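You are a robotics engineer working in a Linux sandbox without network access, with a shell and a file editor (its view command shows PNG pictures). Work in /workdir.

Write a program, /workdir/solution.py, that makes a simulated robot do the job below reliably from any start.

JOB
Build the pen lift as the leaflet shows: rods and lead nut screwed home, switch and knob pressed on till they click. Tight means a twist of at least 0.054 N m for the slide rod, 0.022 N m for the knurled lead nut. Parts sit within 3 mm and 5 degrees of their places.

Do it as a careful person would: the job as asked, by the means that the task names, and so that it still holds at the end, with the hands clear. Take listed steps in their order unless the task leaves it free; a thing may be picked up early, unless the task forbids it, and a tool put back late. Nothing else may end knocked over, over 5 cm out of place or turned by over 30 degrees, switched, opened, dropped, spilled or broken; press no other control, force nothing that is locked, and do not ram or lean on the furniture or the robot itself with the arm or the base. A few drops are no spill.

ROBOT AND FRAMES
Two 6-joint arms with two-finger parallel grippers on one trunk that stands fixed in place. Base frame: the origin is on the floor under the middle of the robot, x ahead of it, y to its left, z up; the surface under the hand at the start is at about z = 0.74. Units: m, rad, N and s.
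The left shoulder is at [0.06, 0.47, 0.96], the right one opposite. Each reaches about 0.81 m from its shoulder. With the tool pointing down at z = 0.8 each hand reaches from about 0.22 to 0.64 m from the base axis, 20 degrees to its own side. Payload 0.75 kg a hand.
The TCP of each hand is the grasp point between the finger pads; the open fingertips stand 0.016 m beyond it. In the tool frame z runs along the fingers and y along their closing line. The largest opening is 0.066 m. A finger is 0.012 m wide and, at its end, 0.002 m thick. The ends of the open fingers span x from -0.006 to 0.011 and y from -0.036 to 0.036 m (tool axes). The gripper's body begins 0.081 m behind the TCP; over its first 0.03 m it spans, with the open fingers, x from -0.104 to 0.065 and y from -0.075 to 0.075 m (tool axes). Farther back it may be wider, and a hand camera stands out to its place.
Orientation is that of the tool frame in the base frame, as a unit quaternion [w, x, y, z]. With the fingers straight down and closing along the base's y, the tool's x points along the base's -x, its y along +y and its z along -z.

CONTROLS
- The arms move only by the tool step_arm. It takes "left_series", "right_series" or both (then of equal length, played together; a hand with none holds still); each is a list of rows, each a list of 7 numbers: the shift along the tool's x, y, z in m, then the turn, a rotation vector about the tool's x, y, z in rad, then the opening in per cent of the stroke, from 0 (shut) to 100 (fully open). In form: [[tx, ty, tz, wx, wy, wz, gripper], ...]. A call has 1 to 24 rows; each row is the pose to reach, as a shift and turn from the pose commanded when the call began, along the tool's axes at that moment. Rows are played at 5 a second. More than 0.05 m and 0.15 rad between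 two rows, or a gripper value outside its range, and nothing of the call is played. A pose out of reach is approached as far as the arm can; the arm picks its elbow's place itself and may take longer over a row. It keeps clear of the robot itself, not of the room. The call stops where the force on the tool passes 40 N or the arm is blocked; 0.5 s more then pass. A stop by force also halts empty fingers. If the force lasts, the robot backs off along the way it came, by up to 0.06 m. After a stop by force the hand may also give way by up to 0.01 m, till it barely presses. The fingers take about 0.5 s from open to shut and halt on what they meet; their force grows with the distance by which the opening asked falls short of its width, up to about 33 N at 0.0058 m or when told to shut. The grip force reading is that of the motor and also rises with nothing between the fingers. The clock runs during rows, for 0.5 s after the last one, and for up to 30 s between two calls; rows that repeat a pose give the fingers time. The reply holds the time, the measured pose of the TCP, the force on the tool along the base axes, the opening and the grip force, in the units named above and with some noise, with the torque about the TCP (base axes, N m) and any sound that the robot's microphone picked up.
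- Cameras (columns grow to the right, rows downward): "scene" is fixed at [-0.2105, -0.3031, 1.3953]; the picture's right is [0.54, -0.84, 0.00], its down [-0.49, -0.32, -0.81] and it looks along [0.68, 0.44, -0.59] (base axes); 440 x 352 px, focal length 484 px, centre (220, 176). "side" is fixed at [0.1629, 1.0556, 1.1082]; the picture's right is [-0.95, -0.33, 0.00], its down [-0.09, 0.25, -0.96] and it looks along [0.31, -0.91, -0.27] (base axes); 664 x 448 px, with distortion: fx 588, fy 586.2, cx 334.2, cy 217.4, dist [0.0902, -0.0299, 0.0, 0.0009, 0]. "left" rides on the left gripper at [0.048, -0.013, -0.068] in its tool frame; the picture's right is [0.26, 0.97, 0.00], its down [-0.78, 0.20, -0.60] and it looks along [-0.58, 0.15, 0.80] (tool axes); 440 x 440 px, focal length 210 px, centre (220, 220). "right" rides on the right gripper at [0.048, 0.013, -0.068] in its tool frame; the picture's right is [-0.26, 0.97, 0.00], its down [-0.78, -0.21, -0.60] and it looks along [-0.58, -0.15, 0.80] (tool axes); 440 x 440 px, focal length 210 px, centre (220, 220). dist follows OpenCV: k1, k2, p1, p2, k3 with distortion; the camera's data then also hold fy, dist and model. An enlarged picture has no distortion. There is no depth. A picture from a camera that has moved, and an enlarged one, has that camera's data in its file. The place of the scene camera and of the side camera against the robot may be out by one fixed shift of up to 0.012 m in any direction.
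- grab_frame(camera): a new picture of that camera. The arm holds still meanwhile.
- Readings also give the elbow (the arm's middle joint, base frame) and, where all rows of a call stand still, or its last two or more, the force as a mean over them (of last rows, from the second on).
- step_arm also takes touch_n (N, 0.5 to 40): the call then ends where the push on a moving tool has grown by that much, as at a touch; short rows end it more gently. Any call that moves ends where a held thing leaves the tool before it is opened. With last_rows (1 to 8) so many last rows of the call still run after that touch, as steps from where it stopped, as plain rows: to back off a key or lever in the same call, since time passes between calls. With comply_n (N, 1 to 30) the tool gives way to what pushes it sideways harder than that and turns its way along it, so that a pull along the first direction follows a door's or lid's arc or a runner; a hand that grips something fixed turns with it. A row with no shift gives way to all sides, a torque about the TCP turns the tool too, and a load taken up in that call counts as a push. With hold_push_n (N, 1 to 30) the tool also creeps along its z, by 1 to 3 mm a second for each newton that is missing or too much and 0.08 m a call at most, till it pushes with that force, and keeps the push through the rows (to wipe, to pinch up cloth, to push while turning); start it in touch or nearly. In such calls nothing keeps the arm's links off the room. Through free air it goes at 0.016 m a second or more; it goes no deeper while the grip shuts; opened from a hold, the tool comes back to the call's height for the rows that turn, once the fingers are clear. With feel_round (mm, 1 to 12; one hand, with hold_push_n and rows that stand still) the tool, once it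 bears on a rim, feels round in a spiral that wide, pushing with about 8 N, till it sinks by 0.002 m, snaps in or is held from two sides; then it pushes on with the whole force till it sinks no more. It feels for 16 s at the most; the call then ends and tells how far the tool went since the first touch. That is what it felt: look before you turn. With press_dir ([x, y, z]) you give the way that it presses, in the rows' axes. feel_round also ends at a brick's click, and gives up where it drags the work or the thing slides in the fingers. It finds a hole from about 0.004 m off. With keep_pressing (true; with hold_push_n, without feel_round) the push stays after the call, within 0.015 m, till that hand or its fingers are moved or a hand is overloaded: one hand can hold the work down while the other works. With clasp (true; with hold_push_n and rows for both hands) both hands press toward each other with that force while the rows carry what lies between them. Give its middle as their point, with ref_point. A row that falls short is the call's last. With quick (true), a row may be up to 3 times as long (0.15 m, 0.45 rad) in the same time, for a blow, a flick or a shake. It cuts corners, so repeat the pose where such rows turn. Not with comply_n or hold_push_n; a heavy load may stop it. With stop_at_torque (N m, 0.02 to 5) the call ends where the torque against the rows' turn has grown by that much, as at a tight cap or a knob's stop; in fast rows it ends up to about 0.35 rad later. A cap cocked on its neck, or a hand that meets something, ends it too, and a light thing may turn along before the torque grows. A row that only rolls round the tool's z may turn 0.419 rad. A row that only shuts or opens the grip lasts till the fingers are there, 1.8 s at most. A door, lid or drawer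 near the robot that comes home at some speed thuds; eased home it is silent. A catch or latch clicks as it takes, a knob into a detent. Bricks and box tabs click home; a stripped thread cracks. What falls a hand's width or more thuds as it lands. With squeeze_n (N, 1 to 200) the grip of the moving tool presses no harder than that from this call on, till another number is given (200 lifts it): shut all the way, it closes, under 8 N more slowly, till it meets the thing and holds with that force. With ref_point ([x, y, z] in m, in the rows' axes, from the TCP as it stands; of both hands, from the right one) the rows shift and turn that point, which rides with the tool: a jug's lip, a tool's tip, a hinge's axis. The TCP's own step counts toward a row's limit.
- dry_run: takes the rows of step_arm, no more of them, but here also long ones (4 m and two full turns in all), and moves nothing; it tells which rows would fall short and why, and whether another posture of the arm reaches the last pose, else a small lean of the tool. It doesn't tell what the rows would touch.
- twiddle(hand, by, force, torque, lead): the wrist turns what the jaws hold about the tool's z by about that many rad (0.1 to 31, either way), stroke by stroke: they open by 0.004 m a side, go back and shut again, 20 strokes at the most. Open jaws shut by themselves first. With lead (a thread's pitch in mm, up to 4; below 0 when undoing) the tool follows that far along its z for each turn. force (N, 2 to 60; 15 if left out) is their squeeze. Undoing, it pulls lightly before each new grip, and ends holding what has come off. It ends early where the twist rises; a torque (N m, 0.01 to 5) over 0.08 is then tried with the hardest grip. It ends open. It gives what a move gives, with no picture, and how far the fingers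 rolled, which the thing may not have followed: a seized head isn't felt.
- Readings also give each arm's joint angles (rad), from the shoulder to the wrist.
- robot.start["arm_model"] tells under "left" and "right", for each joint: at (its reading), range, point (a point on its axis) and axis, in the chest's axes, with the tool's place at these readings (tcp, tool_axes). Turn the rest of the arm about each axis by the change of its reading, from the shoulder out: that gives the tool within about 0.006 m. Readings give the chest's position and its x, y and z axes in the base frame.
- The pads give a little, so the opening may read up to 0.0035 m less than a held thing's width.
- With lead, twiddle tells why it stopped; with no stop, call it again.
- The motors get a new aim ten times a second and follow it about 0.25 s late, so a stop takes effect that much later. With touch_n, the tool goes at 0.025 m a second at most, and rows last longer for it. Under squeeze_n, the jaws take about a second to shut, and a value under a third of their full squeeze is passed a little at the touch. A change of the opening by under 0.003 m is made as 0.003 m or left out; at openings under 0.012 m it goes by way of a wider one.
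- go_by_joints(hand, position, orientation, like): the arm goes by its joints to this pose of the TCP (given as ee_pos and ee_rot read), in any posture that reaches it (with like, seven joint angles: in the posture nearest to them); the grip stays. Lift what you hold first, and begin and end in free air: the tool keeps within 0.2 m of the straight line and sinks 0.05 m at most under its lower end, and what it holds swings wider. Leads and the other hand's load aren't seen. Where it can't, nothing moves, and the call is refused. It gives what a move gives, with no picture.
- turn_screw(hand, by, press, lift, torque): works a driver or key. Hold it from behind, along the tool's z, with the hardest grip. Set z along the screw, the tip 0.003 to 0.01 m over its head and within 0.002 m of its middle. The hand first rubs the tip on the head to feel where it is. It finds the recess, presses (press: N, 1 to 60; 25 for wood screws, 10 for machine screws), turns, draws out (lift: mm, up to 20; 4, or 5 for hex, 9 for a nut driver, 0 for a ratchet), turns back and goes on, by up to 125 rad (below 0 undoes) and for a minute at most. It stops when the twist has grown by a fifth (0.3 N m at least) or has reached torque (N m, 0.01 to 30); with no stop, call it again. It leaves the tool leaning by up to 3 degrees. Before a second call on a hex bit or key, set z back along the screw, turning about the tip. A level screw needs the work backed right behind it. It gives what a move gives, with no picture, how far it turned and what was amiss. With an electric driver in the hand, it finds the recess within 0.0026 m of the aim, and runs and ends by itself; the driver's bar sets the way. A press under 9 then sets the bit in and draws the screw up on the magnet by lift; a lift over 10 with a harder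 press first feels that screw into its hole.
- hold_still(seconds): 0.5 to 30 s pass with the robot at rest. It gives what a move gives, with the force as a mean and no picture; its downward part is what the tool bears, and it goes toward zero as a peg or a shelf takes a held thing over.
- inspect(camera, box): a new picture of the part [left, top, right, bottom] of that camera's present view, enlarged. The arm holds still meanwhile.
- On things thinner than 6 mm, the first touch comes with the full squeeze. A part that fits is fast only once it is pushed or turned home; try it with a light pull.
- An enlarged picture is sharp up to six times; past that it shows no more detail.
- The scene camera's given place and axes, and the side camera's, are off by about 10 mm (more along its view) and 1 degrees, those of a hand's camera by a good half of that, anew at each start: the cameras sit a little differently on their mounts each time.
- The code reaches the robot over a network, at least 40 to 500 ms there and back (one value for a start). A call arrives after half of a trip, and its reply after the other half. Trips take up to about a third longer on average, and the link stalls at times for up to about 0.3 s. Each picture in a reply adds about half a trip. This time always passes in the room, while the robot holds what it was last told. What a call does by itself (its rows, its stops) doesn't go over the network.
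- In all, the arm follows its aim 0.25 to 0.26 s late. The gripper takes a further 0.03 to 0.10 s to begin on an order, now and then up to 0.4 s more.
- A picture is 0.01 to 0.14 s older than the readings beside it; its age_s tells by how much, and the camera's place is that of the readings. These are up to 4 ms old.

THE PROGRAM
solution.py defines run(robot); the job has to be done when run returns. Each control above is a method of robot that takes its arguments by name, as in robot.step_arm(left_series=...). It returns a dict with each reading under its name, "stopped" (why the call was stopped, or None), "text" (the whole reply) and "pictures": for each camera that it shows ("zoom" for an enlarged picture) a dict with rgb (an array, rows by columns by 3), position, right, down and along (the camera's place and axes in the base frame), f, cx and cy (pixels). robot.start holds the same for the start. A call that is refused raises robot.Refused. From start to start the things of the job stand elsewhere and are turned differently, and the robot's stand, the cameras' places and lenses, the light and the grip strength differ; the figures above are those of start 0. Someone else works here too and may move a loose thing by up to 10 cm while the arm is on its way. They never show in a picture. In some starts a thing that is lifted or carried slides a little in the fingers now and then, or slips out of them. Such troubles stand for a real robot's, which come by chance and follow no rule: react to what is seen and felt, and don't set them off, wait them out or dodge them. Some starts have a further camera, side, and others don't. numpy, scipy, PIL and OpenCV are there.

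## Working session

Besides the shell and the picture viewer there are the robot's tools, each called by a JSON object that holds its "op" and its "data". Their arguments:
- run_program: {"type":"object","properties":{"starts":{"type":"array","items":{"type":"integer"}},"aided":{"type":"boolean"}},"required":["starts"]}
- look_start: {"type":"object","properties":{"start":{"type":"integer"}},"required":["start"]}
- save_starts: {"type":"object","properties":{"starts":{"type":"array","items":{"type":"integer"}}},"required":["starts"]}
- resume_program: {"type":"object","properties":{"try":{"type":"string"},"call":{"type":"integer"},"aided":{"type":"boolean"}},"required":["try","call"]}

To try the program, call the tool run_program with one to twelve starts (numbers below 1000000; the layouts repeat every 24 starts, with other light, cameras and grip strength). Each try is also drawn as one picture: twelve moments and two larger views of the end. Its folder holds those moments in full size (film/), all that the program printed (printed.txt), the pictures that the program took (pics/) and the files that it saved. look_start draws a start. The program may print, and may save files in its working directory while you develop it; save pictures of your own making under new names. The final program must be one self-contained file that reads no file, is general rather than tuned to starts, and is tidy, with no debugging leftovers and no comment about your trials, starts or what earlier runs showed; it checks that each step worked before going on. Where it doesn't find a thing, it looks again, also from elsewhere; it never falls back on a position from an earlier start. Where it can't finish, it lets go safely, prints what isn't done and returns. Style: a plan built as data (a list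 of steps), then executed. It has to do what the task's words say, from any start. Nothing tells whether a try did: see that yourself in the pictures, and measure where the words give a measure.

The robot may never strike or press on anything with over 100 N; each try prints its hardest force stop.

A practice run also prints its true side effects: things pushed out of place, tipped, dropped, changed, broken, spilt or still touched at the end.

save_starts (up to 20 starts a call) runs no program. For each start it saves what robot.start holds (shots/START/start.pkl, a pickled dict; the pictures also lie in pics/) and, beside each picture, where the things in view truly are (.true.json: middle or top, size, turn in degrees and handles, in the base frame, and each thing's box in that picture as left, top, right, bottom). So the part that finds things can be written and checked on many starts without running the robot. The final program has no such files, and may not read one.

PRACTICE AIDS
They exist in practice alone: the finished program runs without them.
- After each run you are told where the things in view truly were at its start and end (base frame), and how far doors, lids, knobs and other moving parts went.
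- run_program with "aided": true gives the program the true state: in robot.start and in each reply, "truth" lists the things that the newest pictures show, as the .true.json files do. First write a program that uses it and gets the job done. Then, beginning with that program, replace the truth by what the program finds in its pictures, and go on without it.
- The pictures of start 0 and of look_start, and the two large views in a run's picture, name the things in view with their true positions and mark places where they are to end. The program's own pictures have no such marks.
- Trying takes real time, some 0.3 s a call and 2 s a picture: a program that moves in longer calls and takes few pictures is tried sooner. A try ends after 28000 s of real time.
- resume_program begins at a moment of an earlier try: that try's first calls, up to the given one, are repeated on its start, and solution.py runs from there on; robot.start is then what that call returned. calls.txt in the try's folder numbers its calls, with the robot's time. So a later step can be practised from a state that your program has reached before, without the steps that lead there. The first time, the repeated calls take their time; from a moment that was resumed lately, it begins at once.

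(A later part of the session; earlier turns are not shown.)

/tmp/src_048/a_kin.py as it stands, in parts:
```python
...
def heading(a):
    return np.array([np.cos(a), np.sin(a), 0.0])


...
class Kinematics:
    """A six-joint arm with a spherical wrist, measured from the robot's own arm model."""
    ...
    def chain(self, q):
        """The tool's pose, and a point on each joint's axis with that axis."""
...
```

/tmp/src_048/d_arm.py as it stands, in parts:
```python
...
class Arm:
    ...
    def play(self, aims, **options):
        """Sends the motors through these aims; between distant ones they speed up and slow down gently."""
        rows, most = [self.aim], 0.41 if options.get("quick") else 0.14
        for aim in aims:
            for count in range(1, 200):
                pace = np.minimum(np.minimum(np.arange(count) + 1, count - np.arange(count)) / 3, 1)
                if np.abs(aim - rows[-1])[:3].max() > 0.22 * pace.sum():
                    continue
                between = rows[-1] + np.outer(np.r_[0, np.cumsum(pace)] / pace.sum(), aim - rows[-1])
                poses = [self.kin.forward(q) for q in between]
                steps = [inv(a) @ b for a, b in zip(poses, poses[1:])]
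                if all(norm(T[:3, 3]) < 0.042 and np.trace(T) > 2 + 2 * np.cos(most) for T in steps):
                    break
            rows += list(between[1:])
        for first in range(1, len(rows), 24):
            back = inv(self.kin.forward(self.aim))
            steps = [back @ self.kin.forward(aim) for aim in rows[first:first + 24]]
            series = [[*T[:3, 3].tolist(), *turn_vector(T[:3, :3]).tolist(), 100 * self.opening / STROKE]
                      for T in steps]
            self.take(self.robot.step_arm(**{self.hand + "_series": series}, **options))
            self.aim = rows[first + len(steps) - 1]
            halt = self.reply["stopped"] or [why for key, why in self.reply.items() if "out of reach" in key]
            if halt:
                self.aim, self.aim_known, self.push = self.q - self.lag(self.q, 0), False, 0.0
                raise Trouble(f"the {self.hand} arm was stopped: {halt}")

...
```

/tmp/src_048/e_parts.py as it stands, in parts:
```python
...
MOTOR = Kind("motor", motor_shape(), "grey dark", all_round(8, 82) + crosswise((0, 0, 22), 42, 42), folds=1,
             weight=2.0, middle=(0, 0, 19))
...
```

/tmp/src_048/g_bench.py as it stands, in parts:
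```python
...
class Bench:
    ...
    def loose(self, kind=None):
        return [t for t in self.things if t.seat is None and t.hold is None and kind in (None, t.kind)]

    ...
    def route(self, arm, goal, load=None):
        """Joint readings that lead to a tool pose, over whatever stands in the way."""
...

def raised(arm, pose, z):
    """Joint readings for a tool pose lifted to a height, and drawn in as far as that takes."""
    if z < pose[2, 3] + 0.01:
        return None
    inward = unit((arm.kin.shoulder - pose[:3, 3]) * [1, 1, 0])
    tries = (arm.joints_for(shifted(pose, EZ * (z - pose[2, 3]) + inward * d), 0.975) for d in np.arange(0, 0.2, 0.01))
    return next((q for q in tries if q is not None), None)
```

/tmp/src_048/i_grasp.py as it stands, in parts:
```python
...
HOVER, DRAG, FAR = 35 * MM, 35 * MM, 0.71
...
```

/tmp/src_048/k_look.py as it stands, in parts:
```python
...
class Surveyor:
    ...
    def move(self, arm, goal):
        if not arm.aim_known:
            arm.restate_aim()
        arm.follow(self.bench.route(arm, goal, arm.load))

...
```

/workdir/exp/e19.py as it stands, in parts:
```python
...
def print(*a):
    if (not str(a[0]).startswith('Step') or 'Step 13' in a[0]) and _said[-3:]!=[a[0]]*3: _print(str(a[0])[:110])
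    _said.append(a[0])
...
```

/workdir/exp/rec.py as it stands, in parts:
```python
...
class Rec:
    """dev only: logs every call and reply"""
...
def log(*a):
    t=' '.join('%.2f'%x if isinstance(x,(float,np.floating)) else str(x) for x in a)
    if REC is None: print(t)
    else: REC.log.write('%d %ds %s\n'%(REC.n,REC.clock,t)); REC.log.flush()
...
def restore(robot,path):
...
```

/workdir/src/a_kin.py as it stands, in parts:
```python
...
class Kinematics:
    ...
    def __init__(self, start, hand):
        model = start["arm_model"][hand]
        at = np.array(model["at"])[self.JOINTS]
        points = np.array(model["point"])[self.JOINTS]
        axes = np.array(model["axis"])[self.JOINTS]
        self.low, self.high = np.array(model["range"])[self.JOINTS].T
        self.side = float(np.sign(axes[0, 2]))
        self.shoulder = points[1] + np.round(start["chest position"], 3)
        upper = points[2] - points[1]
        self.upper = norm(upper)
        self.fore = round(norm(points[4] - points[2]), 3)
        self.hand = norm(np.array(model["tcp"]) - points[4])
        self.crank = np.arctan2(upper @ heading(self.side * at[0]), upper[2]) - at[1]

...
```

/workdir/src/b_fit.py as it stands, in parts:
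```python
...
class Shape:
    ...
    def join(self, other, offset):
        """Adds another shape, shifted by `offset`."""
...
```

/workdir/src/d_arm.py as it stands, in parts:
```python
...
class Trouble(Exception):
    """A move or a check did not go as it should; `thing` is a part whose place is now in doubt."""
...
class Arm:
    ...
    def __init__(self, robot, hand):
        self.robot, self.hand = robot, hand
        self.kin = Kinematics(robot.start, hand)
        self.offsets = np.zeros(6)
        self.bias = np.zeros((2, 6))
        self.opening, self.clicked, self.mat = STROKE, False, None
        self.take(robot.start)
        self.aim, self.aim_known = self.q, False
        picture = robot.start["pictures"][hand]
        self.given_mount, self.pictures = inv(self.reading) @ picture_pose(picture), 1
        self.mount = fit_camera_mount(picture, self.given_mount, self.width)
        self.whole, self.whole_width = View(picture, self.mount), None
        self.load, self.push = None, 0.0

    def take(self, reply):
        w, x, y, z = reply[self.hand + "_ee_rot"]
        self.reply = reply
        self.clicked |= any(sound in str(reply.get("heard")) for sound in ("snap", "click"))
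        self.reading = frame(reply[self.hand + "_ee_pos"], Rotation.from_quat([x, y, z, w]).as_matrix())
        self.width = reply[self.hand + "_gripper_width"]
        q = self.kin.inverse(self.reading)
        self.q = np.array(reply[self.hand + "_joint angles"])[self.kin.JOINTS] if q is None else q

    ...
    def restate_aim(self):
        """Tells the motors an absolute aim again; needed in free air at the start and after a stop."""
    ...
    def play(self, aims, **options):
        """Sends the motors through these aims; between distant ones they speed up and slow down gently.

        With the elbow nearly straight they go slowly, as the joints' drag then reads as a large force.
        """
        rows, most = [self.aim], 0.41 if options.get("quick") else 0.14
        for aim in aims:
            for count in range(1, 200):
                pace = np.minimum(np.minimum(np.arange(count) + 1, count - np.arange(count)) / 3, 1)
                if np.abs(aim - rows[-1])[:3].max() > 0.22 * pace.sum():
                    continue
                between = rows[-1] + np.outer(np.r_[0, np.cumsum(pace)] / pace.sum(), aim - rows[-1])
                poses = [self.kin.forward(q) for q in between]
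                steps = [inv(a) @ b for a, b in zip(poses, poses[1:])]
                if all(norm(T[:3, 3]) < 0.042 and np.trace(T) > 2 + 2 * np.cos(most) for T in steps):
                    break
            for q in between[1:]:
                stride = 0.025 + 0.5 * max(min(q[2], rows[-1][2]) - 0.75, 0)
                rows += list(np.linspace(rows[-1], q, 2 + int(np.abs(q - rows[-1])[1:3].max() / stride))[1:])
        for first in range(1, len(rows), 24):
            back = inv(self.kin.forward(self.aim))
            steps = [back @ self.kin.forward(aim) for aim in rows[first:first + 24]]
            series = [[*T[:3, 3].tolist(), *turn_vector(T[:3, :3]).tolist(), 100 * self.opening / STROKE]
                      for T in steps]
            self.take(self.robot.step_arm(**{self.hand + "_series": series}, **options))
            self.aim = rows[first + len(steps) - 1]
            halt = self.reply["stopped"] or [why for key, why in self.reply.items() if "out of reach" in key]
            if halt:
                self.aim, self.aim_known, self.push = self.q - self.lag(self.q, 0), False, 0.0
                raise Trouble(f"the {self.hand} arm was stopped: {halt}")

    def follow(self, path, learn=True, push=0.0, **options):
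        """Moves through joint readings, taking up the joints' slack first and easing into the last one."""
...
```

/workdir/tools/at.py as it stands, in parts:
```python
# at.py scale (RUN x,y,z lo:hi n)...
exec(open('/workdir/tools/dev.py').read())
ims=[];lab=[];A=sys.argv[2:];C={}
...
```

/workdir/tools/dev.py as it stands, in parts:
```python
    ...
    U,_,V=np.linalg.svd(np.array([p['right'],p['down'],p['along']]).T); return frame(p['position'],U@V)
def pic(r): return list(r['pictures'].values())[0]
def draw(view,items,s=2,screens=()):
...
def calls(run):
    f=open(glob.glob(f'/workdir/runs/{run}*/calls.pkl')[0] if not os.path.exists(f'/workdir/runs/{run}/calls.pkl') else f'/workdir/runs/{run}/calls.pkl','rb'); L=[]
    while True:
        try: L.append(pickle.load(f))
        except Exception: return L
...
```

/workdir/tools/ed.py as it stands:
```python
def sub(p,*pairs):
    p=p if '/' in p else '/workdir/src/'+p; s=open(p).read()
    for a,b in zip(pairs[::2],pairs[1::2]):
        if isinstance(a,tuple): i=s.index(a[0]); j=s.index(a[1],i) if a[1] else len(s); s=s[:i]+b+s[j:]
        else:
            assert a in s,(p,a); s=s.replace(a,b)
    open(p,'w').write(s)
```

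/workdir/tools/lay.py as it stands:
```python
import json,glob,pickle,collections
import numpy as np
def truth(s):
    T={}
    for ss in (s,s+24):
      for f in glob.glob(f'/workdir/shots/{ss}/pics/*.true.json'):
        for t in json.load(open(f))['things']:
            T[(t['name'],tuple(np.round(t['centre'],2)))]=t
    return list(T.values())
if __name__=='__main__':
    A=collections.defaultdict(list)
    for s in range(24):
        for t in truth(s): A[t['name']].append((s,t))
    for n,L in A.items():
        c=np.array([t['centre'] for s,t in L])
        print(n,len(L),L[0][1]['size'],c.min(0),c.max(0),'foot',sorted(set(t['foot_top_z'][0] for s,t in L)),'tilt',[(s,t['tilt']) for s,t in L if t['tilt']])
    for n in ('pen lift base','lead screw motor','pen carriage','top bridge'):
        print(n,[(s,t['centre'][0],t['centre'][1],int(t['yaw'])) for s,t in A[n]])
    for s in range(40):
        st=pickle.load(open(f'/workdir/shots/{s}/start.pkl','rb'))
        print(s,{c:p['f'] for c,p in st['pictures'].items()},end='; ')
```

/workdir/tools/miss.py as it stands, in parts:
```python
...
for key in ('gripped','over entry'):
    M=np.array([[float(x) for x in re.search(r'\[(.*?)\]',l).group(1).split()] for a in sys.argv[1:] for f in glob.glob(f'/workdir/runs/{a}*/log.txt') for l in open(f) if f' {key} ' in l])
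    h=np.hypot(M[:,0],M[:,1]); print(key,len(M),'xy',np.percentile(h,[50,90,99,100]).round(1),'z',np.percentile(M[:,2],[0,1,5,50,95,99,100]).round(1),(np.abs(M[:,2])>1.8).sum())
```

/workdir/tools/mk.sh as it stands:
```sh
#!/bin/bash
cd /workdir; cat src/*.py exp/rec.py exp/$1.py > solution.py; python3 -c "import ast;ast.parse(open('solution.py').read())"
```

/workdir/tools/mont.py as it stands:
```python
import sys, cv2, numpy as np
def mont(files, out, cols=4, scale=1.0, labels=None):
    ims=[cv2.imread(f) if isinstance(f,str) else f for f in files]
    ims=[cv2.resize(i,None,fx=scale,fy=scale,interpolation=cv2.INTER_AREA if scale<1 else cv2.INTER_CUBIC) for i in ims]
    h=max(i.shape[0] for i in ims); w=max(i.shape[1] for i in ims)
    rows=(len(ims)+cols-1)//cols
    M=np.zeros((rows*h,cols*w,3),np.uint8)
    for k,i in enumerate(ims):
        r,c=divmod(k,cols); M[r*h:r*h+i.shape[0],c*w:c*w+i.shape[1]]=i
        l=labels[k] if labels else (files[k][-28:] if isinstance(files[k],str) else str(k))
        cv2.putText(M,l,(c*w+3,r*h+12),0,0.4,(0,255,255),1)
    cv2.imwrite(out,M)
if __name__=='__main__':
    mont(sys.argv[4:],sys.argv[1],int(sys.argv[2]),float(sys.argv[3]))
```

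```bash
cd /workdir && cat > /tmp/f.py <<'E'
import sys; sys.path.insert(0,'tools')
from ed import sub
sub('src/d_arm.py','''            for q in between[1:]:
                stride = 0.025 + 0.5 * max(min(q[2], rows[-1][2]) - 0.75, 0)
                rows += list(np.linspace(rows[-1], q, 2 + int(np.abs(q - rows[-1])[1:3].max() / stride))[1:])
''','''            rows += list(between[1:])
''','''        """Sends the motors through these aims; between distant ones they speed up and slow down gently.

        With the elbow nearly straight they go slowly, as the joints' drag then reads as a large force.
        """''','''        """Sends the motors through these aims; between distant ones they speed up and slow down gently."""''',
'self.load, self.push = None, 0.0','self.load, self.push, self.was_overloaded = None, 0.0, False',
'''                raise Trouble(f"the {self.hand} arm was stopped''','''                self.was_overloaded |= "force" in str(halt)
                raise Trouble(f"the {self.hand} arm was stopped''')
sub('src/g_bench.py','def raised(arm','''def by_turns(path):
    """The same way, or a little above it, with shoulder and elbow moving by turns while the arm is nearly straight.

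    Moving against each other there, their friction adds up to a reading that counts as an overload.
    """
    stairs = []
    for start, end in zip(path, path[1:]):
        if min(start[2], end[2]) < 1.1 and np.prod((end - start)[1:3]) < 0:
            stops = np.linspace(start, end, 2 + int(abs(end[2] - start[2]) / 0.08))
            for a, b in zip(stops, stops[1:]):
                corner = np.r_[(a[0] + b[0]) / 2, np.minimum(a, b)[1:3], (a + b)[3:] / 2]
                stairs += [a, corner, corner, b] * bool(corner[2] < 1.1)
        stairs.append(end)
    return stairs


def raised(arm''')
sub('src/k_look.py','''        arm.follow(self.bench.route(arm, goal, arm.load))''','''        path = self.bench.route(arm, goal, arm.load)
        is_strained = arm.was_overloaded or arm.load and arm.load.kind is MOTOR
        arm.follow(by_turns([arm.q, *path]) if is_strained else path)''')
E
python3 /tmp/f.py; tools/mk.sh e22; grep -n "weight" src/e_parts.py
```

```text
120:    def __init__(self, name, shape, colours, pinches, folds=0, flips=False, weight=0.2, middle=None, seal=None):
121:        self.name, self.shape, self.folds, self.flips, self.weight = name, shape, folds, flips, weight
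145:BASE = Kind("base", base_shape(), "grey dark", crosswise((0, ROD_Y, 16), 51.2, 51.2), folds=1, weight=2.0)
147:             weight=2.0, middle=(0, 0, 19))
161:WEIGHT = Kind("weight", tube(12.5, 15, 5.8, (6.5, 0)), "orange", all_round(25, 5), flips=True)
```

{"op": "resume_program", "data": {"try": "048_start213", "call": 155}}

```text
start 213: the program ran to its end; ended at 345 s after 49 calls; force stops 10, the hardest at 40 N; side effects: pl motor is still touched; picture: runs/050_start213/film.png
truly, at the start (base frame, m): pen lift base middle [0.47, 0.018, 0.755], turned -80.0 degrees; lead screw motor middle [0.586, 0.03, 0.817], turned 19.0 degrees; pen carriage middle [0.359, 0.243, 0.759], turned -92.0 degrees; stop sleeve middle [0.703, 0.298, 0.757], turned -103.0 degrees; linear bearing middle [0.593, 0.143, 0.754], turned 103.0 degrees; rubber bumper middle [0.603, -0.119, 0.745], turned -29.0 degrees; stop sleeve middle [0.431, 0.273, 0.766], turned -92.0 degrees; linear bearing middle [0.7, -0.273, 0.754], turned -163.0 degrees; rubber bumper middle [0.47, -0.2, 0.754], turned -90.0 degrees; top bridge middle [0.42, -0.37, 0.752], turned -85.0 degrees; red-sealed bearing middle [0.47, -0.256, 0.758], turned -90.0 degrees; plotter pen middle [0.431, 0.186, 0.803], turned -92.0 degrees; copper pen weight middle [0.585, -0.228, 0.747], turned -108.0 degrees; slide rod middle [0.498, 0.251, 0.81], turned -92.0 degrees; slide rod middle [0.495, 0.186, 0.81], turned -92.0 degrees; knurled lead nut middle [0.614, -0.376, 0.748], turned 129.0 degrees
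truly, at the end (base frame, m): pen lift base middle [0.36, 0.05, 0.755], turned -79.0 degrees; lead screw motor middle [0.557, 0.052, 0.829], turned 21.0 degrees; pen carriage middle [0.359, 0.243, 0.759], turned -92.0 degrees; stop sleeve middle [0.703, 0.298, 0.757], turned -103.0 degrees; linear bearing middle [0.593, 0.143, 0.754], turned 103.0 degrees; rubber bumper middle [0.603, -0.119, 0.745], turned -29.0 degrees; stop sleeve middle [0.431, 0.273, 0.766], turned -92.0 degrees; linear bearing middle [0.7, -0.273, 0.754], turned -163.0 degrees; rubber bumper middle [0.47, -0.2, 0.754], turned -90.0 degrees; top bridge middle [0.42, -0.37, 0.752], turned -85.0 degrees; red-sealed bearing middle [0.47, -0.256, 0.758], turned -90.0 degrees; plotter pen middle [0.431, 0.186, 0.803], turned -92.0 degrees; copper pen weight middle [0.585, -0.228, 0.747], turned -108.0 degrees; slide rod middle [0.498, 0.251, 0.81], turned -92.0 degrees; slide rod middle [0.495, 0.186, 0.81], turned -92.0 degrees; knurled lead nut middle [0.614, -0.376, 0.748], turned 129.0 degrees
Trying again: the left arm was stopped: stopped in row 4 (left hand): the force on the tool passed its limit at 40 N (the readings are from after the stop); the commanded pose is now the measured one.
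Trying again: the left arm was stopped: stopped in row 5 (left hand): the force on the tool passed its limit at 40 N (the readings are from after the stop); the commanded pose is now the measured one.
Trying again: the left arm was stopped: stopped in row 5 (left hand): the force on the tool passed its limit at 40 N (the readings are from after the stop); the commanded pose is now the measured one.
Trying again: the left arm was stopped: stopped in row 5 (left hand): the force on the tool passed its limit at 40 N (the readings are from after the stop); the commanded pose is now the measured one.
Trying again: the left arm was stopped: stopped in row 5 (left hand): the force on the tool passed its limit at 40 N (the readings are from after the stop); the commanded pose is now the measured one.
Trying again: the left arm was stopped: stopped in row 10 (left hand): the force on the tool passed its limit at 40 N (the readings are from after the stop); the commanded pose is now the measured one.
Trying again: the left arm was stopped: stopped in row 6 (left hand): the force on the tool passed its limit at 40 N (the readings are from after the stop); the commanded pose is now the measured one.
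Trying again: the left arm was stopped: stopped in row 5 (left hand): the force on the tool passed its limit at 40 N (the readings are from after the stop); the commanded pose is now the measured one.
Trying again: the left arm was stopped: stopped in row 6 (left hand): the force on the tool passed its limit at 40 N (the readings are from after the stop); the commanded pose is now the measured one.
Trying again: the left arm was stopped: stopped in row 5 (left hand): the force on the tool passed its limit at 40 N (the readings are from after the stop); the commanded pose is now the measured one.
CRASH solution.py", line 2519, in attempt
    raise GivingUp(trouble or "it takes too many moves")
<run_path>.GivingUp: the left arm was stopped: stopped in row 5 (left hand): the force on the tool passed its limit at 40 N (the readings are from after the stop); the commanded pose is now the measured one
```

```bash
cd /workdir && cat > exp/e23.py <<'E'
def run(robot):
    robot=Rec(robot); np.set_printoptions(precision=2)
    B=restore(robot,'/workdir/runs/048_start213/state_0.pkl'); a=B.left
    a.load=B.bench.loose(MOTOR)[0]; a.opening=0; a.restate_aim()
    def rep(tag,e=''): print(tag,a.q[1:5],np.round(a.reply['left_ft_force']),str(e)[26:44])
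    def go(tag,dq,n=1,**kw):
        try: a.follow([a.q+np.array(dq)*(i+1)/n for i in range(n)]+[a.q+np.array(dq)],False,**kw); rep(tag)
        except Trouble as e: rep(tag,e); a.restate_aim()
    def raw(tag,dq):
        try: a.play([a.aim+np.array(dq)*s for s in (.25,.5,.75,1,1,1)]); rep(tag)
        except Trouble as e: rep(tag,e); a.restate_aim()
    rep('start')
    raw('raw sh-',[0,-.04,0,0,0,0]); raw('raw sh+ (centre)',[0,.025,0,0,0,0]); raw('raw el+',[0,0,.02,0,0,0]); raw('raw el- (centre)',[0,0,-.0085,0,0,0]); raw('raw el-',[0,0,-.02,0,0,0]); raw('raw el+ (centre)',[0,0,.0085,0,0,0])
    go('sh- slow',[0,-.05,0,0,.05,0],10); go('el+ slow',[0,0,.05,0,-.05,0],10); go('el- slow',[0,0,-.05,0,.05,0],10)
    go('sh- mid',[0,-.05,0,0,.05,0],3); go('el+ mid',[0,0,.05,0,-.05,0],3); go('el- mid',[0,0,-.05,0,.05,0],3)
    go('both slow',[0,-.03,.05,0,-.02,0],10);  go('both back slow',[0,.03,-.05,0,.02,0],10)
    go('both mid',[0,-.03,.05,0,-.02,0],3);  go('both back mid',[0,.03,-.05,0,.02,0],3)
    a.q=a.q+[0,-.4,.5,0,-.1,0]; a.restate_aim(); rep('by joints',' '*26+str(a.reply['stopped']))
E
tools/mk.sh e23
```

```text
(no output)
```

{"op": "resume_program", "data": {"try": "048_start213", "call": 169}}

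```text
start 213: the program ran to its end; ended at 345 s after 20 calls; force stops 3, the hardest at 40 N; side effects: pl motor is still touched; picture: runs/051_start213/film.png
truly, at the start (base frame, m): pen lift base middle [0.47, 0.018, 0.755], turned -80.0 degrees; lead screw motor middle [0.586, 0.03, 0.817], turned 19.0 degrees; pen carriage middle [0.359, 0.243, 0.759], turned -92.0 degrees; stop sleeve middle [0.703, 0.298, 0.757], turned -103.0 degrees; linear bearing middle [0.593, 0.143, 0.754], turned 103.0 degrees; rubber bumper middle [0.603, -0.119, 0.745], turned -29.0 degrees; stop sleeve middle [0.431, 0.273, 0.766], turned -92.0 degrees; linear bearing middle [0.7, -0.273, 0.754], turned -163.0 degrees; rubber bumper middle [0.47, -0.2, 0.754], turned -90.0 degrees; top bridge middle [0.42, -0.37, 0.752], turned -85.0 degrees; red-sealed bearing middle [0.47, -0.256, 0.758], turned -90.0 degrees; plotter pen middle [0.431, 0.186, 0.803], turned -92.0 degrees; copper pen weight middle [0.585, -0.228, 0.747], turned -108.0 degrees; slide rod middle [0.498, 0.251, 0.81], turned -92.0 degrees; slide rod middle [0.495, 0.186, 0.81], turned -92.0 degrees; knurled lead nut middle [0.614, -0.376, 0.748], turned 129.0 degrees
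truly, at the end (base frame, m): pen lift base middle [0.36, 0.05, 0.755], turned -79.0 degrees; lead screw motor middle [0.543, 0.068, 0.823], turned 19.0 degrees; pen carriage middle [0.359, 0.243, 0.759], turned -92.0 degrees; stop sleeve middle [0.703, 0.298, 0.757], turned -103.0 degrees; linear bearing middle [0.593, 0.143, 0.754], turned 103.0 degrees; rubber bumper middle [0.603, -0.119, 0.745], turned -29.0 degrees; stop sleeve middle [0.431, 0.273, 0.766], turned -92.0 degrees; linear bearing middle [0.7, -0.273, 0.754], turned -163.0 degrees; rubber bumper middle [0.47, -0.2, 0.754], turned -90.0 degrees; top bridge middle [0.42, -0.37, 0.752], turned -85.0 degrees; red-sealed bearing middle [0.47, -0.256, 0.758], turned -90.0 degrees; plotter pen middle [0.431, 0.186, 0.803], turned -92.0 degrees; copper pen weight middle [0.585, -0.228, 0.747], turned -108.0 degrees; slide rod middle [0.498, 0.251, 0.81], turned -92.0 degrees; slide rod middle [0.495, 0.186, 0.81], turned -92.0 degrees; knurled lead nut middle [0.614, -0.376, 0.748], turned 129.0 degrees
start [1.02 0.67 0.08 0.97] [ 9. -7. -0.] 
raw sh- [1.01 0.67 0.08 0.98] [ -4.   3. -10.] 
raw sh+ (centre) [1.01 0.69 0.07 0.96] [-7.  6. -6.] 
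raw el+ [1.01 0.71 0.08 0.96] [ 18. -14.  -4.] 
raw el- (centre) [1.01 0.68 0.08 0.98] [-1.  0. -3.] 
raw el- [1.01 0.67 0.08 0.97] [-6.  5. -4.] 
raw el+ (centre) [1.01 0.68 0.08 0.97] [ 8. -5. -4.] 
sh- slow [1.01 0.67 0.08 1.03] [  4.  -4. -12.] 
el+ slow [1.01 0.72 0.08 0.98] [ 6. -4. -3.] 
el- slow [1.01 0.66 0.07 1.04] [ 14. -12.  -0.] 
sh- mid [1.01 0.67 0.07 1.08] [ 8. -7.  0.] stopped in row 6 (
el+ mid [1.01 0.71 0.07 1.04] [11. -9. -2.] 
el- mid [1.01 0.65 0.07 1.09] [ 15. -11.  -2.] 
both slow [1.   0.69 0.07 1.08] [ 2. -1. -2.] stopped in row 10 
both back slow [1.04 0.63 0.07 1.11] [ 2. -3. -5.] 
both mid [1.02 0.68 0.07 1.09] [ 4. -4. -3.] 
both back mid [1.04 0.63 0.07 1.11] [-17.  14.  -5.] 
by joints [0.89 0.89 0.06 1.06] [-16.  13.  -3.] stopped (left hand
```

```bash
cd /workdir && python3 - <<'E'
s=open('exp/e23.py').read().split("    raw('raw sh-'")[0].replace('precision=2','precision=3')
s+='''    for i in range(7): raw('sh-',[0,-.02,0,0,0,0]); print('    aim',a.aim[1:3])
    print(a.reply['text'][-300:])
'''
open('exp/e23.py','w').write(s)
E
tools/mk.sh e23
```

```text
(no output)
```

{"op": "resume_program", "data": {"try": "048_start213", "call": 169}}

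```text
start 213: the program ran to its end; ended at 318 s after 9 calls; force stops 1, the hardest at 40 N; side effects: pl motor is still touched; picture: runs/052_start213/film.png
truly, at the start (base frame, m): pen lift base middle [0.47, 0.018, 0.755], turned -80.0 degrees; lead screw motor middle [0.586, 0.03, 0.817], turned 19.0 degrees; pen carriage middle [0.359, 0.243, 0.759], turned -92.0 degrees; stop sleeve middle [0.703, 0.298, 0.757], turned -103.0 degrees; linear bearing middle [0.593, 0.143, 0.754], turned 103.0 degrees; rubber bumper middle [0.603, -0.119, 0.745], turned -29.0 degrees; stop sleeve middle [0.431, 0.273, 0.766], turned -92.0 degrees; linear bearing middle [0.7, -0.273, 0.754], turned -163.0 degrees; rubber bumper middle [0.47, -0.2, 0.754], turned -90.0 degrees; top bridge middle [0.42, -0.37, 0.752], turned -85.0 degrees; red-sealed bearing middle [0.47, -0.256, 0.758], turned -90.0 degrees; plotter pen middle [0.431, 0.186, 0.803], turned -92.0 degrees; copper pen weight middle [0.585, -0.228, 0.747], turned -108.0 degrees; slide rod middle [0.498, 0.251, 0.81], turned -92.0 degrees; slide rod middle [0.495, 0.186, 0.81], turned -92.0 degrees; knurled lead nut middle [0.614, -0.376, 0.748], turned 129.0 degrees
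truly, at the end (base frame, m): pen lift base middle [0.36, 0.05, 0.755], turned -79.0 degrees; lead screw motor middle [0.581, 0.036, 0.83], turned 20.0 degrees; pen carriage middle [0.359, 0.243, 0.759], turned -92.0 degrees; stop sleeve middle [0.703, 0.298, 0.757], turned -103.0 degrees; linear bearing middle [0.593, 0.143, 0.754], turned 103.0 degrees; rubber bumper middle [0.603, -0.119, 0.745], turned -29.0 degrees; stop sleeve middle [0.431, 0.273, 0.766], turned -92.0 degrees; linear bearing middle [0.7, -0.273, 0.754], turned -163.0 degrees; rubber bumper middle [0.47, -0.2, 0.754], turned -90.0 degrees; top bridge middle [0.42, -0.37, 0.752], turned -85.0 degrees; red-sealed bearing middle [0.47, -0.256, 0.758], turned -90.0 degrees; plotter pen middle [0.431, 0.186, 0.803], turned -92.0 degrees; copper pen weight middle [0.585, -0.228, 0.747], turned -108.0 degrees; slide rod middle [0.498, 0.251, 0.81], turned -92.0 degrees; slide rod middle [0.495, 0.186, 0.81], turned -92.0 degrees; knurled lead nut middle [0.614, -0.376, 0.748], turned 129.0 degrees
start [1.015 0.674 0.077 0.969] [11. -8. -2.] 
sh- [1.011 0.681 0.077 0.972] [-12.   8.  -8.] 
    aim [0.964 0.672]
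sh- [1.014 0.679 0.076 0.968] [ 30. -22.  -7.] 
    aim [0.944 0.672]
sh- [1.01  0.685 0.076 0.967] [ 14. -10. -13.] 
    aim [0.924 0.672]
sh- [1.01  0.692 0.076 0.96 ] [11. -9.  0.] stopped in row 3 (
    aim [0.979 0.686]
sh- [1.011 0.687 0.075 0.972] [-6.  6. -6.] 
    aim [0.959 0.686]
sh- [1.009 0.698 0.072 0.964] [ 30. -24.  -7.] 
    aim [0.939 0.686]
sh- [1.007 0.696 0.071 0.97 ] [  7.  -5. -13.] 
    aim [0.919 0.686]
-0.365, -0.342, 0.0, 2.018, -0.016, 1.435, -0.396]
right_elbow: [0.018, -0.4536, 1.2628]
left joints allow a turn about the tool's z of: [2.967, -2.967]
chest position: [0.0002, -0.0001, 0.96]
chest axes: [[1.0, 0.0, -0.0001], [0.0, 1.0, 0.0], [0.0001, 0.0, 1.0]]
stops so far: 1, the hardest at 40 N
```

```bash
cd /workdir && diff -r src /tmp/src_048 | grep -c '^[<>]'; sed -n 33,215p src/i_grasp.py
```

```text
50
def awkwardness(arm, pose):
    """Grows as the arm gets near its full stretch or the ends of its joints."""
    q = arm.joints_for(pose, 0.997)
    beyond = [arm.kin.stretch(pose) - 0.94, q[1] + 0.06 - arm.kin.high[1], abs(q[3]), 0.5 - q[4], abs(q[5]) - 2.6]
    return np.maximum(beyond, 0) @ [25, 50, 0.2, 3, 3]


def tightness(room):
    return max(8 * MM - room, 0) ** 2 / (4 * MM) ** 2


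class Grasp:
    """A way to take a part where it lies: the tool's pose, and the part's pose in the tool frame.

    Fingers that close `askew` (rad) to a part's flat sides swing it round where it lies.
    """

    def __init__(self, arm, thing, pose, pinch, askew, cost):
        self.arm, self.thing, self.pose, self.askew, self.cost = arm, thing, pose, askew, cost
        self.point, self.closing, self.width = pinch
        self.hold = inv(pose) @ thing.pose
        self.opening = None
        self.up = unit(EZ - pose[:3, 1] * pose[2, 1])
        self.over = apply(thing.pose, thing.kind.shape.skin)[:, 2].max() - apply(pose, PADS)[2]

    @property
    def hover(self):
        return shifted(self.pose, self.up * max(HOVER, self.over + 18 * MM))

    @cached_property
    def held(self):
        return self.squared(self.hold)

    def squared(self, hold):
        """A part's pose in the tool frame once the closing fingers have centred and squared it."""
        point = apply(hold, self.point)
        return nudged(hold, np.r_[-EY * point[1], turn_vector(swing(hold[:3, :3] @ self.closing, EY))], point)

    def swings_clear(self, bench, *skip):
        skin = self.thing.kind.shape.skin
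        upper = skin[apply(self.thing.pose, skin)[:, 2] > self.thing.middle[2]]
        swept = np.vstack([balls_at(self.pose @ blend(self.hold, self.held, s), upper) for s in (0.5, 1)])
        return bench.gaps(swept, self.thing, *skip, table=False).min() > 2 * MM

    def is_free(self, bench, *skip):
        """Settles how far the fingers open; False if they have no room."""
        if self.askew and not self.swings_clear(bench, *skip):
            return False
        way = [blend(self.pose, self.hover, s) for s in (0, 0.25, 0.6, 1)]
        for gap in np.array([8, 5, 3]) * MM + 0.015 * self.askew:
            gap = min(gap, (STROKE - self.width) / 2)
            room = bench.room(self.arm, way, self.width + 2 * gap, *skip)
            if room is None:
                return False
            if room > 0.4 * MM:
                rooms = [bench.room(self.arm, [shifted(self.pose, EZ * 5 * MM)], width, self.thing, *skip)
                         for width in (self.width, self.width + 2 * gap)]
                if None not in rooms and min(rooms) > (2.5 if gap > 4 * MM else 1) * MM:
                    self.opening = self.width + 2 * gap
                    self.cost += tightness(min(*rooms, gap + 2 * MM))
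                    return True
        return False


def grasps_at(arm, thing, pinch, askew):
    """The grasps at one pinch of a part that the arm can reach."""
    point, closing, width, extra = pinch
    across = thing.pose[:3, :3] @ closing
    slope, lever = abs(across[2]), norm((apply(thing.pose, point) - thing.middle)[:2])
    if slope > 0.5 or lever * thing.kind.weight > 0.05:
        return
    tips = apply(thing.pose, point) - EZ * 1.5 * MM * np.sin(tilt_of(thing.pose)) ** 2
    is_low = point[2] < 5 * MM or thing.kind is BASE
    lines = [(turn(EZ * yaw) @ across, 4 * slope + 8 * askew) for yaw in {askew, -askew}]
    if thing.kind.folds and 0.03 < slope < 0.27 and not askew:
        lines.append((unit(across * [1, 1, 0]), 8 * slope))
    is_far = FAR < norm((tips - arm.kin.shoulder)[:2]) < FAR + 0.04
    pitches = np.radians(np.r_[LEANS, np.arange(44.5, 56) if is_far else []])
    for (y, cost), side, pitch in product(lines, (1, -1), np.outer(pitches, [1, -1]).flat[1:]):
        z = unit(y * y[2] - EZ)
        R = np.c_[side * np.cross(y, z), side * y, z] @ turn(EY * pitch)
        pose = frame(tips - R @ PADS + EZ * 3 * MM * abs(np.sin(pitch)) * is_low, R)
        if arm.joints_for(pose) is not None:
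            cost += extra + 2 * abs(pitch) + awkwardness(arm, pose)
            yield Grasp(arm, thing, pose, (point, side * closing, width), askew, cost)


def grasps_of(arm, thing):
    """The grasps of a part that the arm can reach, the easiest first."""
    found = []
    for askew in (0, 0.2, 0.4, 0.6) if thing.kind.folds and thing.kind.weight < 1 else (0,):
        if all(grasp.cost > 8 * askew - 1 for grasp in found):
            found += [grasp for pinch in thing.kind.pinches for grasp in grasps_at(arm, thing, pinch, askew)]
    return sorted(found, key=lambda grasp: grasp.cost)


def lean_of(hold):
    """How far the hand leans when the part in it is upright."""
    return float(np.arccos(np.clip(-hold[2, 2], -1, 1)))


def way_in(bench, arm, step, hold, width):
    """The best turn of a held part for a step: cost, the part's pose on the base, height of release. Or None."""
    if lean_of(hold) > step.pitch + np.radians(4):
        return None
    best, count = None, step.kind.folds or 16
    for k in range(count):
        seat = step.seat @ frame(R=turn(EZ * 2 * np.pi * k / count))
        home = bench.base.pose @ seat @ inv(hold)
        top = shifted(home, EZ * (step.entries[0] + 12 * MM))
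        if arm.joints_for(top) is None:
            continue
        for fall in np.linspace(0, step.fall, 1 + int(np.ceil(step.fall / 0.007))):
            low = shifted(home, EZ * (fall + 3 * MM))
            room = bench.room(arm, [low, blend(low, top, 0.5), top], width + 8 * MM)
            if room is not None and room > 2.5 * MM:
                cost = tightness(room) + awkwardness(arm, top) + fall / 0.02 + 0.3 * abs(seat[0, :3] @ hold[0, :3])
                cost += max(arm.kin.side * arm.joints_for(top)[5] + 2.2, 0) / 2 if step.lead else 0
                if best is None or cost < best[0]:
                    best = cost, seat, fall
                if room > 8 * MM:
                    break
    return best


def landings(kind, hold):
    """A held part's poses at rest over the origin: upright, lying or upside down, as far as the hand can lean."""
    back = -hold[2, :3]
    side = unit(np.cross(hold[1, :3], EZ))
    side = (np.round(side) if kind.folds else side) * np.sign(side @ back)
    turns = [swing(up, EZ) for up in [EZ, side] + [-EZ] * (kind.height < 0.05) if up @ back > np.cos(np.radians(72))]
    return [frame(-R @ kind.middle * [1, 1, 0] - EZ * (kind.shape.skin @ R[2]).min(), R) for R in turns]


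def resting_places(bench, thing, rest, fitter):
    """Places to set a part down, with a cost that is low where the fitting arm can take it up well."""
    kind = thing.kind
    if kind.name in HOLDERS and rest[2, 2] > 0.9:
        return [(0.0, p) for p in bench.holders(kind) if bench.gap_at(p + EZ * 0.07, thing) > 0.01]
    with bench.as_planned():
        spots = bench.spots(thing)
    radius = np.linalg.norm(apply(rest, kind.shape.skin)[:, :2], axis=1).max()
    spare = spots[:, 3] - (min(0.6 * radius, 0.045) if kind.radius > 0.06 else radius)
    reach = np.linalg.norm(spots[:, :2] - fitter.kin.shoulder[:2], axis=1)
    centre = (bench.planned[0][1] if bench.planned else bench.base.pose)[:2, 3]
    from_base = np.linalg.norm(spots[:, :2] - centre, axis=1)
    away = np.linalg.norm(spots[:, :3] - thing.middle, axis=1)
    cost = (np.maximum(0.025 - spare, 0) / 0.012 + np.maximum(np.abs(reach - 0.43) - 0.1, 0) ** 2 / 0.04 ** 2
            + np.maximum(0.15 - from_base, 0) / 0.03 + away + np.maximum(0.1 - away, 0) / 0.03
            + np.maximum(0.32 - spots[:, 0], 0) / 0.04)
    return [(cost[i], spots[i, :3]) for i in np.argsort(cost) if spare[i] > 6 * MM and cost[i] < 40]


def is_handy(bench, arms, thing, pose):
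    """Whether a part set down like this can be taken up so that it comes nearer to being fitted."""
    lean, arms = (0.05, arms[:1]) if pose[2, 2] > 0.9 else (np.radians(55), arms)
    grasps = [g for arm in arms for g in grasps_of(arm, Thing(thing.kind, pose)) if lean_of(g.held) < lean]
    with bench.as_planned():
        return any(grasp.is_free(bench, thing) for grasp in grasps)


def way_down(bench, arm, thing, hold, width, fitter, thorough=False):
    """The best way to set a held part down: cost and the part's pose there. Or None."""
    ways = (way_to_rest(bench, arm, thing, hold, width, fitter, rest, check)
            for rest in landings(thing.kind, hold) for check in [True] * thorough + [False])
    return next(filter(None, ways), None)


def way_to_rest(bench, arm, thing, hold, width, fitter, rest, thorough):
    tool = rest @ inv(hold)
    turns = [frame(R=turn(EZ * a)) for a in np.arange(12) * np.pi / 6]
    wrists = np.array([apply(T @ tool, -EZ * arm.kin.hand) for T in turns]) + EZ * HOVER - arm.kin.shoulder
    skin = thing.kind.shape.skin[apply(rest, thing.kind.shape.skin)[:, 2] > 5 * MM]
    best, tried = None, []
    for cost, place in resting_places(bench, thing, rest, fitter):
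        if len(tried) > 25 or best and cost > best[0]:
            break
        within = np.linalg.norm(wrists + place, axis=1) < 0.975 * (arm.kin.upper + arm.kin.fore)
        if not within.any() or any(norm(place - other) < 0.015 for other in tried):
            continue
        tried.append(place)
        for index in np.flatnonzero(within):
            pose = shifted(turns[index] @ rest, place)
```

```bash
cd /workdir && cat > /tmp/a.py <<'E'
exec(open('/workdir/tools/dev.py').read())
def load(A,q,w):
    T,p,_=A.kin.chain(q); lev=(np.array([p[2],p[3],p[3]+.09*T[:3,2],T[:3,3]])-p[0])@heading(A.kin.side*q[0])
    return 9.81*np.dot([.75,.35,.8],lev[:3]),lev[3]
R=[]
for d in sorted(glob.glob('runs/03[1-9]_*')+glob.glob('runs/04[0158]_*')):
    try: L=calls(os.path.basename(d)); T=open(d+'/log.txt').read().split('\n')
    except Exception: continue
    if 'left' not in L[0][3].get('pictures',{}) or 'arm_model' not in L[0][3]: continue
    A={h:Kinematics(L[0][3],h) for h in ('left','right')}
    for l in T:
        if '== pick' in l: w=l.split(); i=w.index('cost'); name=' '.join(w[4:i-1]); h=w[i-1]; lean=w[i+3]
        if ' gripped ' in l:
            n=int(l.split()[0])
            if n+1>=len(L) or h+'_series' not in L[n+1][2]: continue
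            q0,q1=[np.array(L[k][3][h+'_joint angles'])[A[h].JOINTS] for k in (n,n+1)]
            class X: kin=A[h]
            ld,lev=load(X,q0,0)
            R.append((name,ld,lev,d[5:],n,h[0],lean,q0[1],q0[2],q1[1]-q0[1],1000*(L[n+1][3][h+'_ee_pos'][2]-L[n][3][h+'_ee_pos'][2])))
pickle.dump(R,open('/tmp/lift.pkl','wb'))
for sel in (lambda r:r[0]=='motor',lambda r:r[0] not in('motor','base'),lambda r:r[0]=='base'):
    S=sorted(filter(sel,R),key=lambda r:-r[1]); print(len(S))
    for r in S[:16 if S[0][0]!='base' else 5]: print('%s load %.2f lever %.3f %s %d %s lean %s q %.2f %.2f dq2 %.3f dz %.0f'%r)
print(HOVER)
E
timeout 570 python3 /tmp/a.py
```

```text
118
motor load 9.03 lever 0.681 032_start117 167 l lean 30.00 q 1.02 0.73 dq2 -0.004 dz 12
motor load 9.02 lever 0.680 048_start213 167 l lean 30.00 q 1.02 0.73 dq2 -0.005 dz 16
motor load 8.95 lever 0.662 034_start119 336 l lean 120.00 q 1.08 0.83 dq2 -0.059 dz 33
motor load 8.92 lever 0.660 034_start119 304 l lean 120.00 q 1.07 0.86 dq2 -0.051 dz 31
motor load 8.79 lever 0.676 036_start141 167 l lean 37.00 q 0.94 0.95 dq2 -0.043 dz 32
motor load 8.78 lever 0.679 041_start189 161 l lean 37.00 q 0.93 0.96 dq2 -0.041 dz 30
motor load 8.75 lever 0.662 034_start119 321 l lean 127.00 q 1.02 1.01 dq2 -0.059 dz 30
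motor load 8.57 lever 0.602 041_start193 132 l lean 10.00 q 0.93 0.84 dq2 -0.019 dz 33
motor load 8.57 lever 0.506 036_start143 195 l lean 111.86 q 1.17 0.63 dq2 -0.052 dz 33
motor load 8.54 lever 0.592 045_start200 134 l lean 10.00 q 0.93 0.84 dq2 -0.028 dz 30
motor load 8.52 lever 0.592 034_start128 136 l lean 10.00 q 0.92 0.85 dq2 -0.026 dz 34
motor load 8.52 lever 0.596 033_start121 133 l lean 10.00 q 0.92 0.87 dq2 -0.028 dz 33
motor load 8.52 lever 0.595 048_start217 135 l lean 10.00 q 0.92 0.87 dq2 -0.019 dz 30
motor load 8.50 lever 0.591 032_start104 135 l lean 10.00 q 0.92 0.87 dq2 -0.029 dz 32
motor load 8.48 lever 0.591 036_start152 134 l lean 10.00 q 0.91 0.88 dq2 -0.031 dz 31
motor load 8.47 lever 0.566 036_start141 227 l lean 90.00 q 0.99 0.92 dq2 -0.049 dz 32
1764
linear bearing load 9.22 lever 0.689 045_start206 444 l lean 30.00 q 1.18 0.64 dq2 -0.054 dz 36
linear bearing load 9.17 lever 0.686 045_start211 412 l lean 30.00 q 1.15 0.68 dq2 -0.050 dz 35
weight load 9.17 lever 0.687 048_start218 926 l lean 30.00 q 1.16 0.70 dq2 -0.059 dz 39
linear bearing load 9.17 lever 0.684 035_start139 425 l lean 30.00 q 1.15 0.68 dq2 -0.064 dz 37
linear bearing load 9.17 lever 0.687 035_start134 429 l lean 30.00 q 1.15 0.70 dq2 -0.059 dz 38
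stop sleeve load 9.15 lever 0.680 034_start112 629 r lean 90.00 q 1.17 0.70 dq2 -0.061 dz 40
bumper load 9.14 lever 0.703 040_start188 794 l lean 43.00 q 1.16 0.81 dq2 -0.068 dz 34
bumper load 9.14 lever 0.710 048_start220 719 r lean 45.50 q 1.16 0.84 dq2 -0.075 dz 36
linear bearing load 9.14 lever 0.689 032_start110 458 l lean 30.00 q 1.13 0.74 dq2 -0.050 dz 38
linear bearing load 9.11 lever 0.706 045_start209 510 r lean 43.00 q 1.13 0.85 dq2 -0.067 dz 33
weight load 9.11 lever 0.682 041_start194 946 l lean 30.00 q 1.14 0.75 dq2 -0.053 dz 31
linear bearing load 9.11 lever 0.680 048_start217 452 l lean 30.00 q 1.11 0.73 dq2 -0.055 dz 35
linear bearing load 9.11 lever 0.707 033_start113 494 r lean 43.00 q 1.12 0.86 dq2 -0.068 dz 35
bumper load 9.10 lever 0.710 041_start196 656 r lean 47.00 q 1.16 0.87 dq2 -0.075 dz 35
linear bearing load 9.10 lever 0.680 033_start121 431 l lean 30.00 q 1.11 0.74 dq2 -0.054 dz 36
linear bearing load 9.09 lever 0.681 041_start193 466 l lean 30.00 q 1.11 0.75 dq2 -0.046 dz 33
28
base load 8.92 lever 0.633 031_start98 129 l lean 20.00 q 1.11 0.75 dq2 -0.002 dz 1
base load 8.89 lever 0.630 031_start98 146 l lean 20.00 q 1.09 0.77 dq2 -0.004 dz 1
base load 8.81 lever 0.626 031_start98 163 l lean 20.00 q 1.06 0.84 dq2 0.000 dz 0
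base load 8.36 lever 0.618 032_start122 128 l lean 47.00 q 0.99 1.20 dq2 -0.004 dz 0
base load 8.36 lever 0.618 048_start218 131 l lean 47.00 q 0.98 1.20 dq2 -0.005 dz 0
0.035
```

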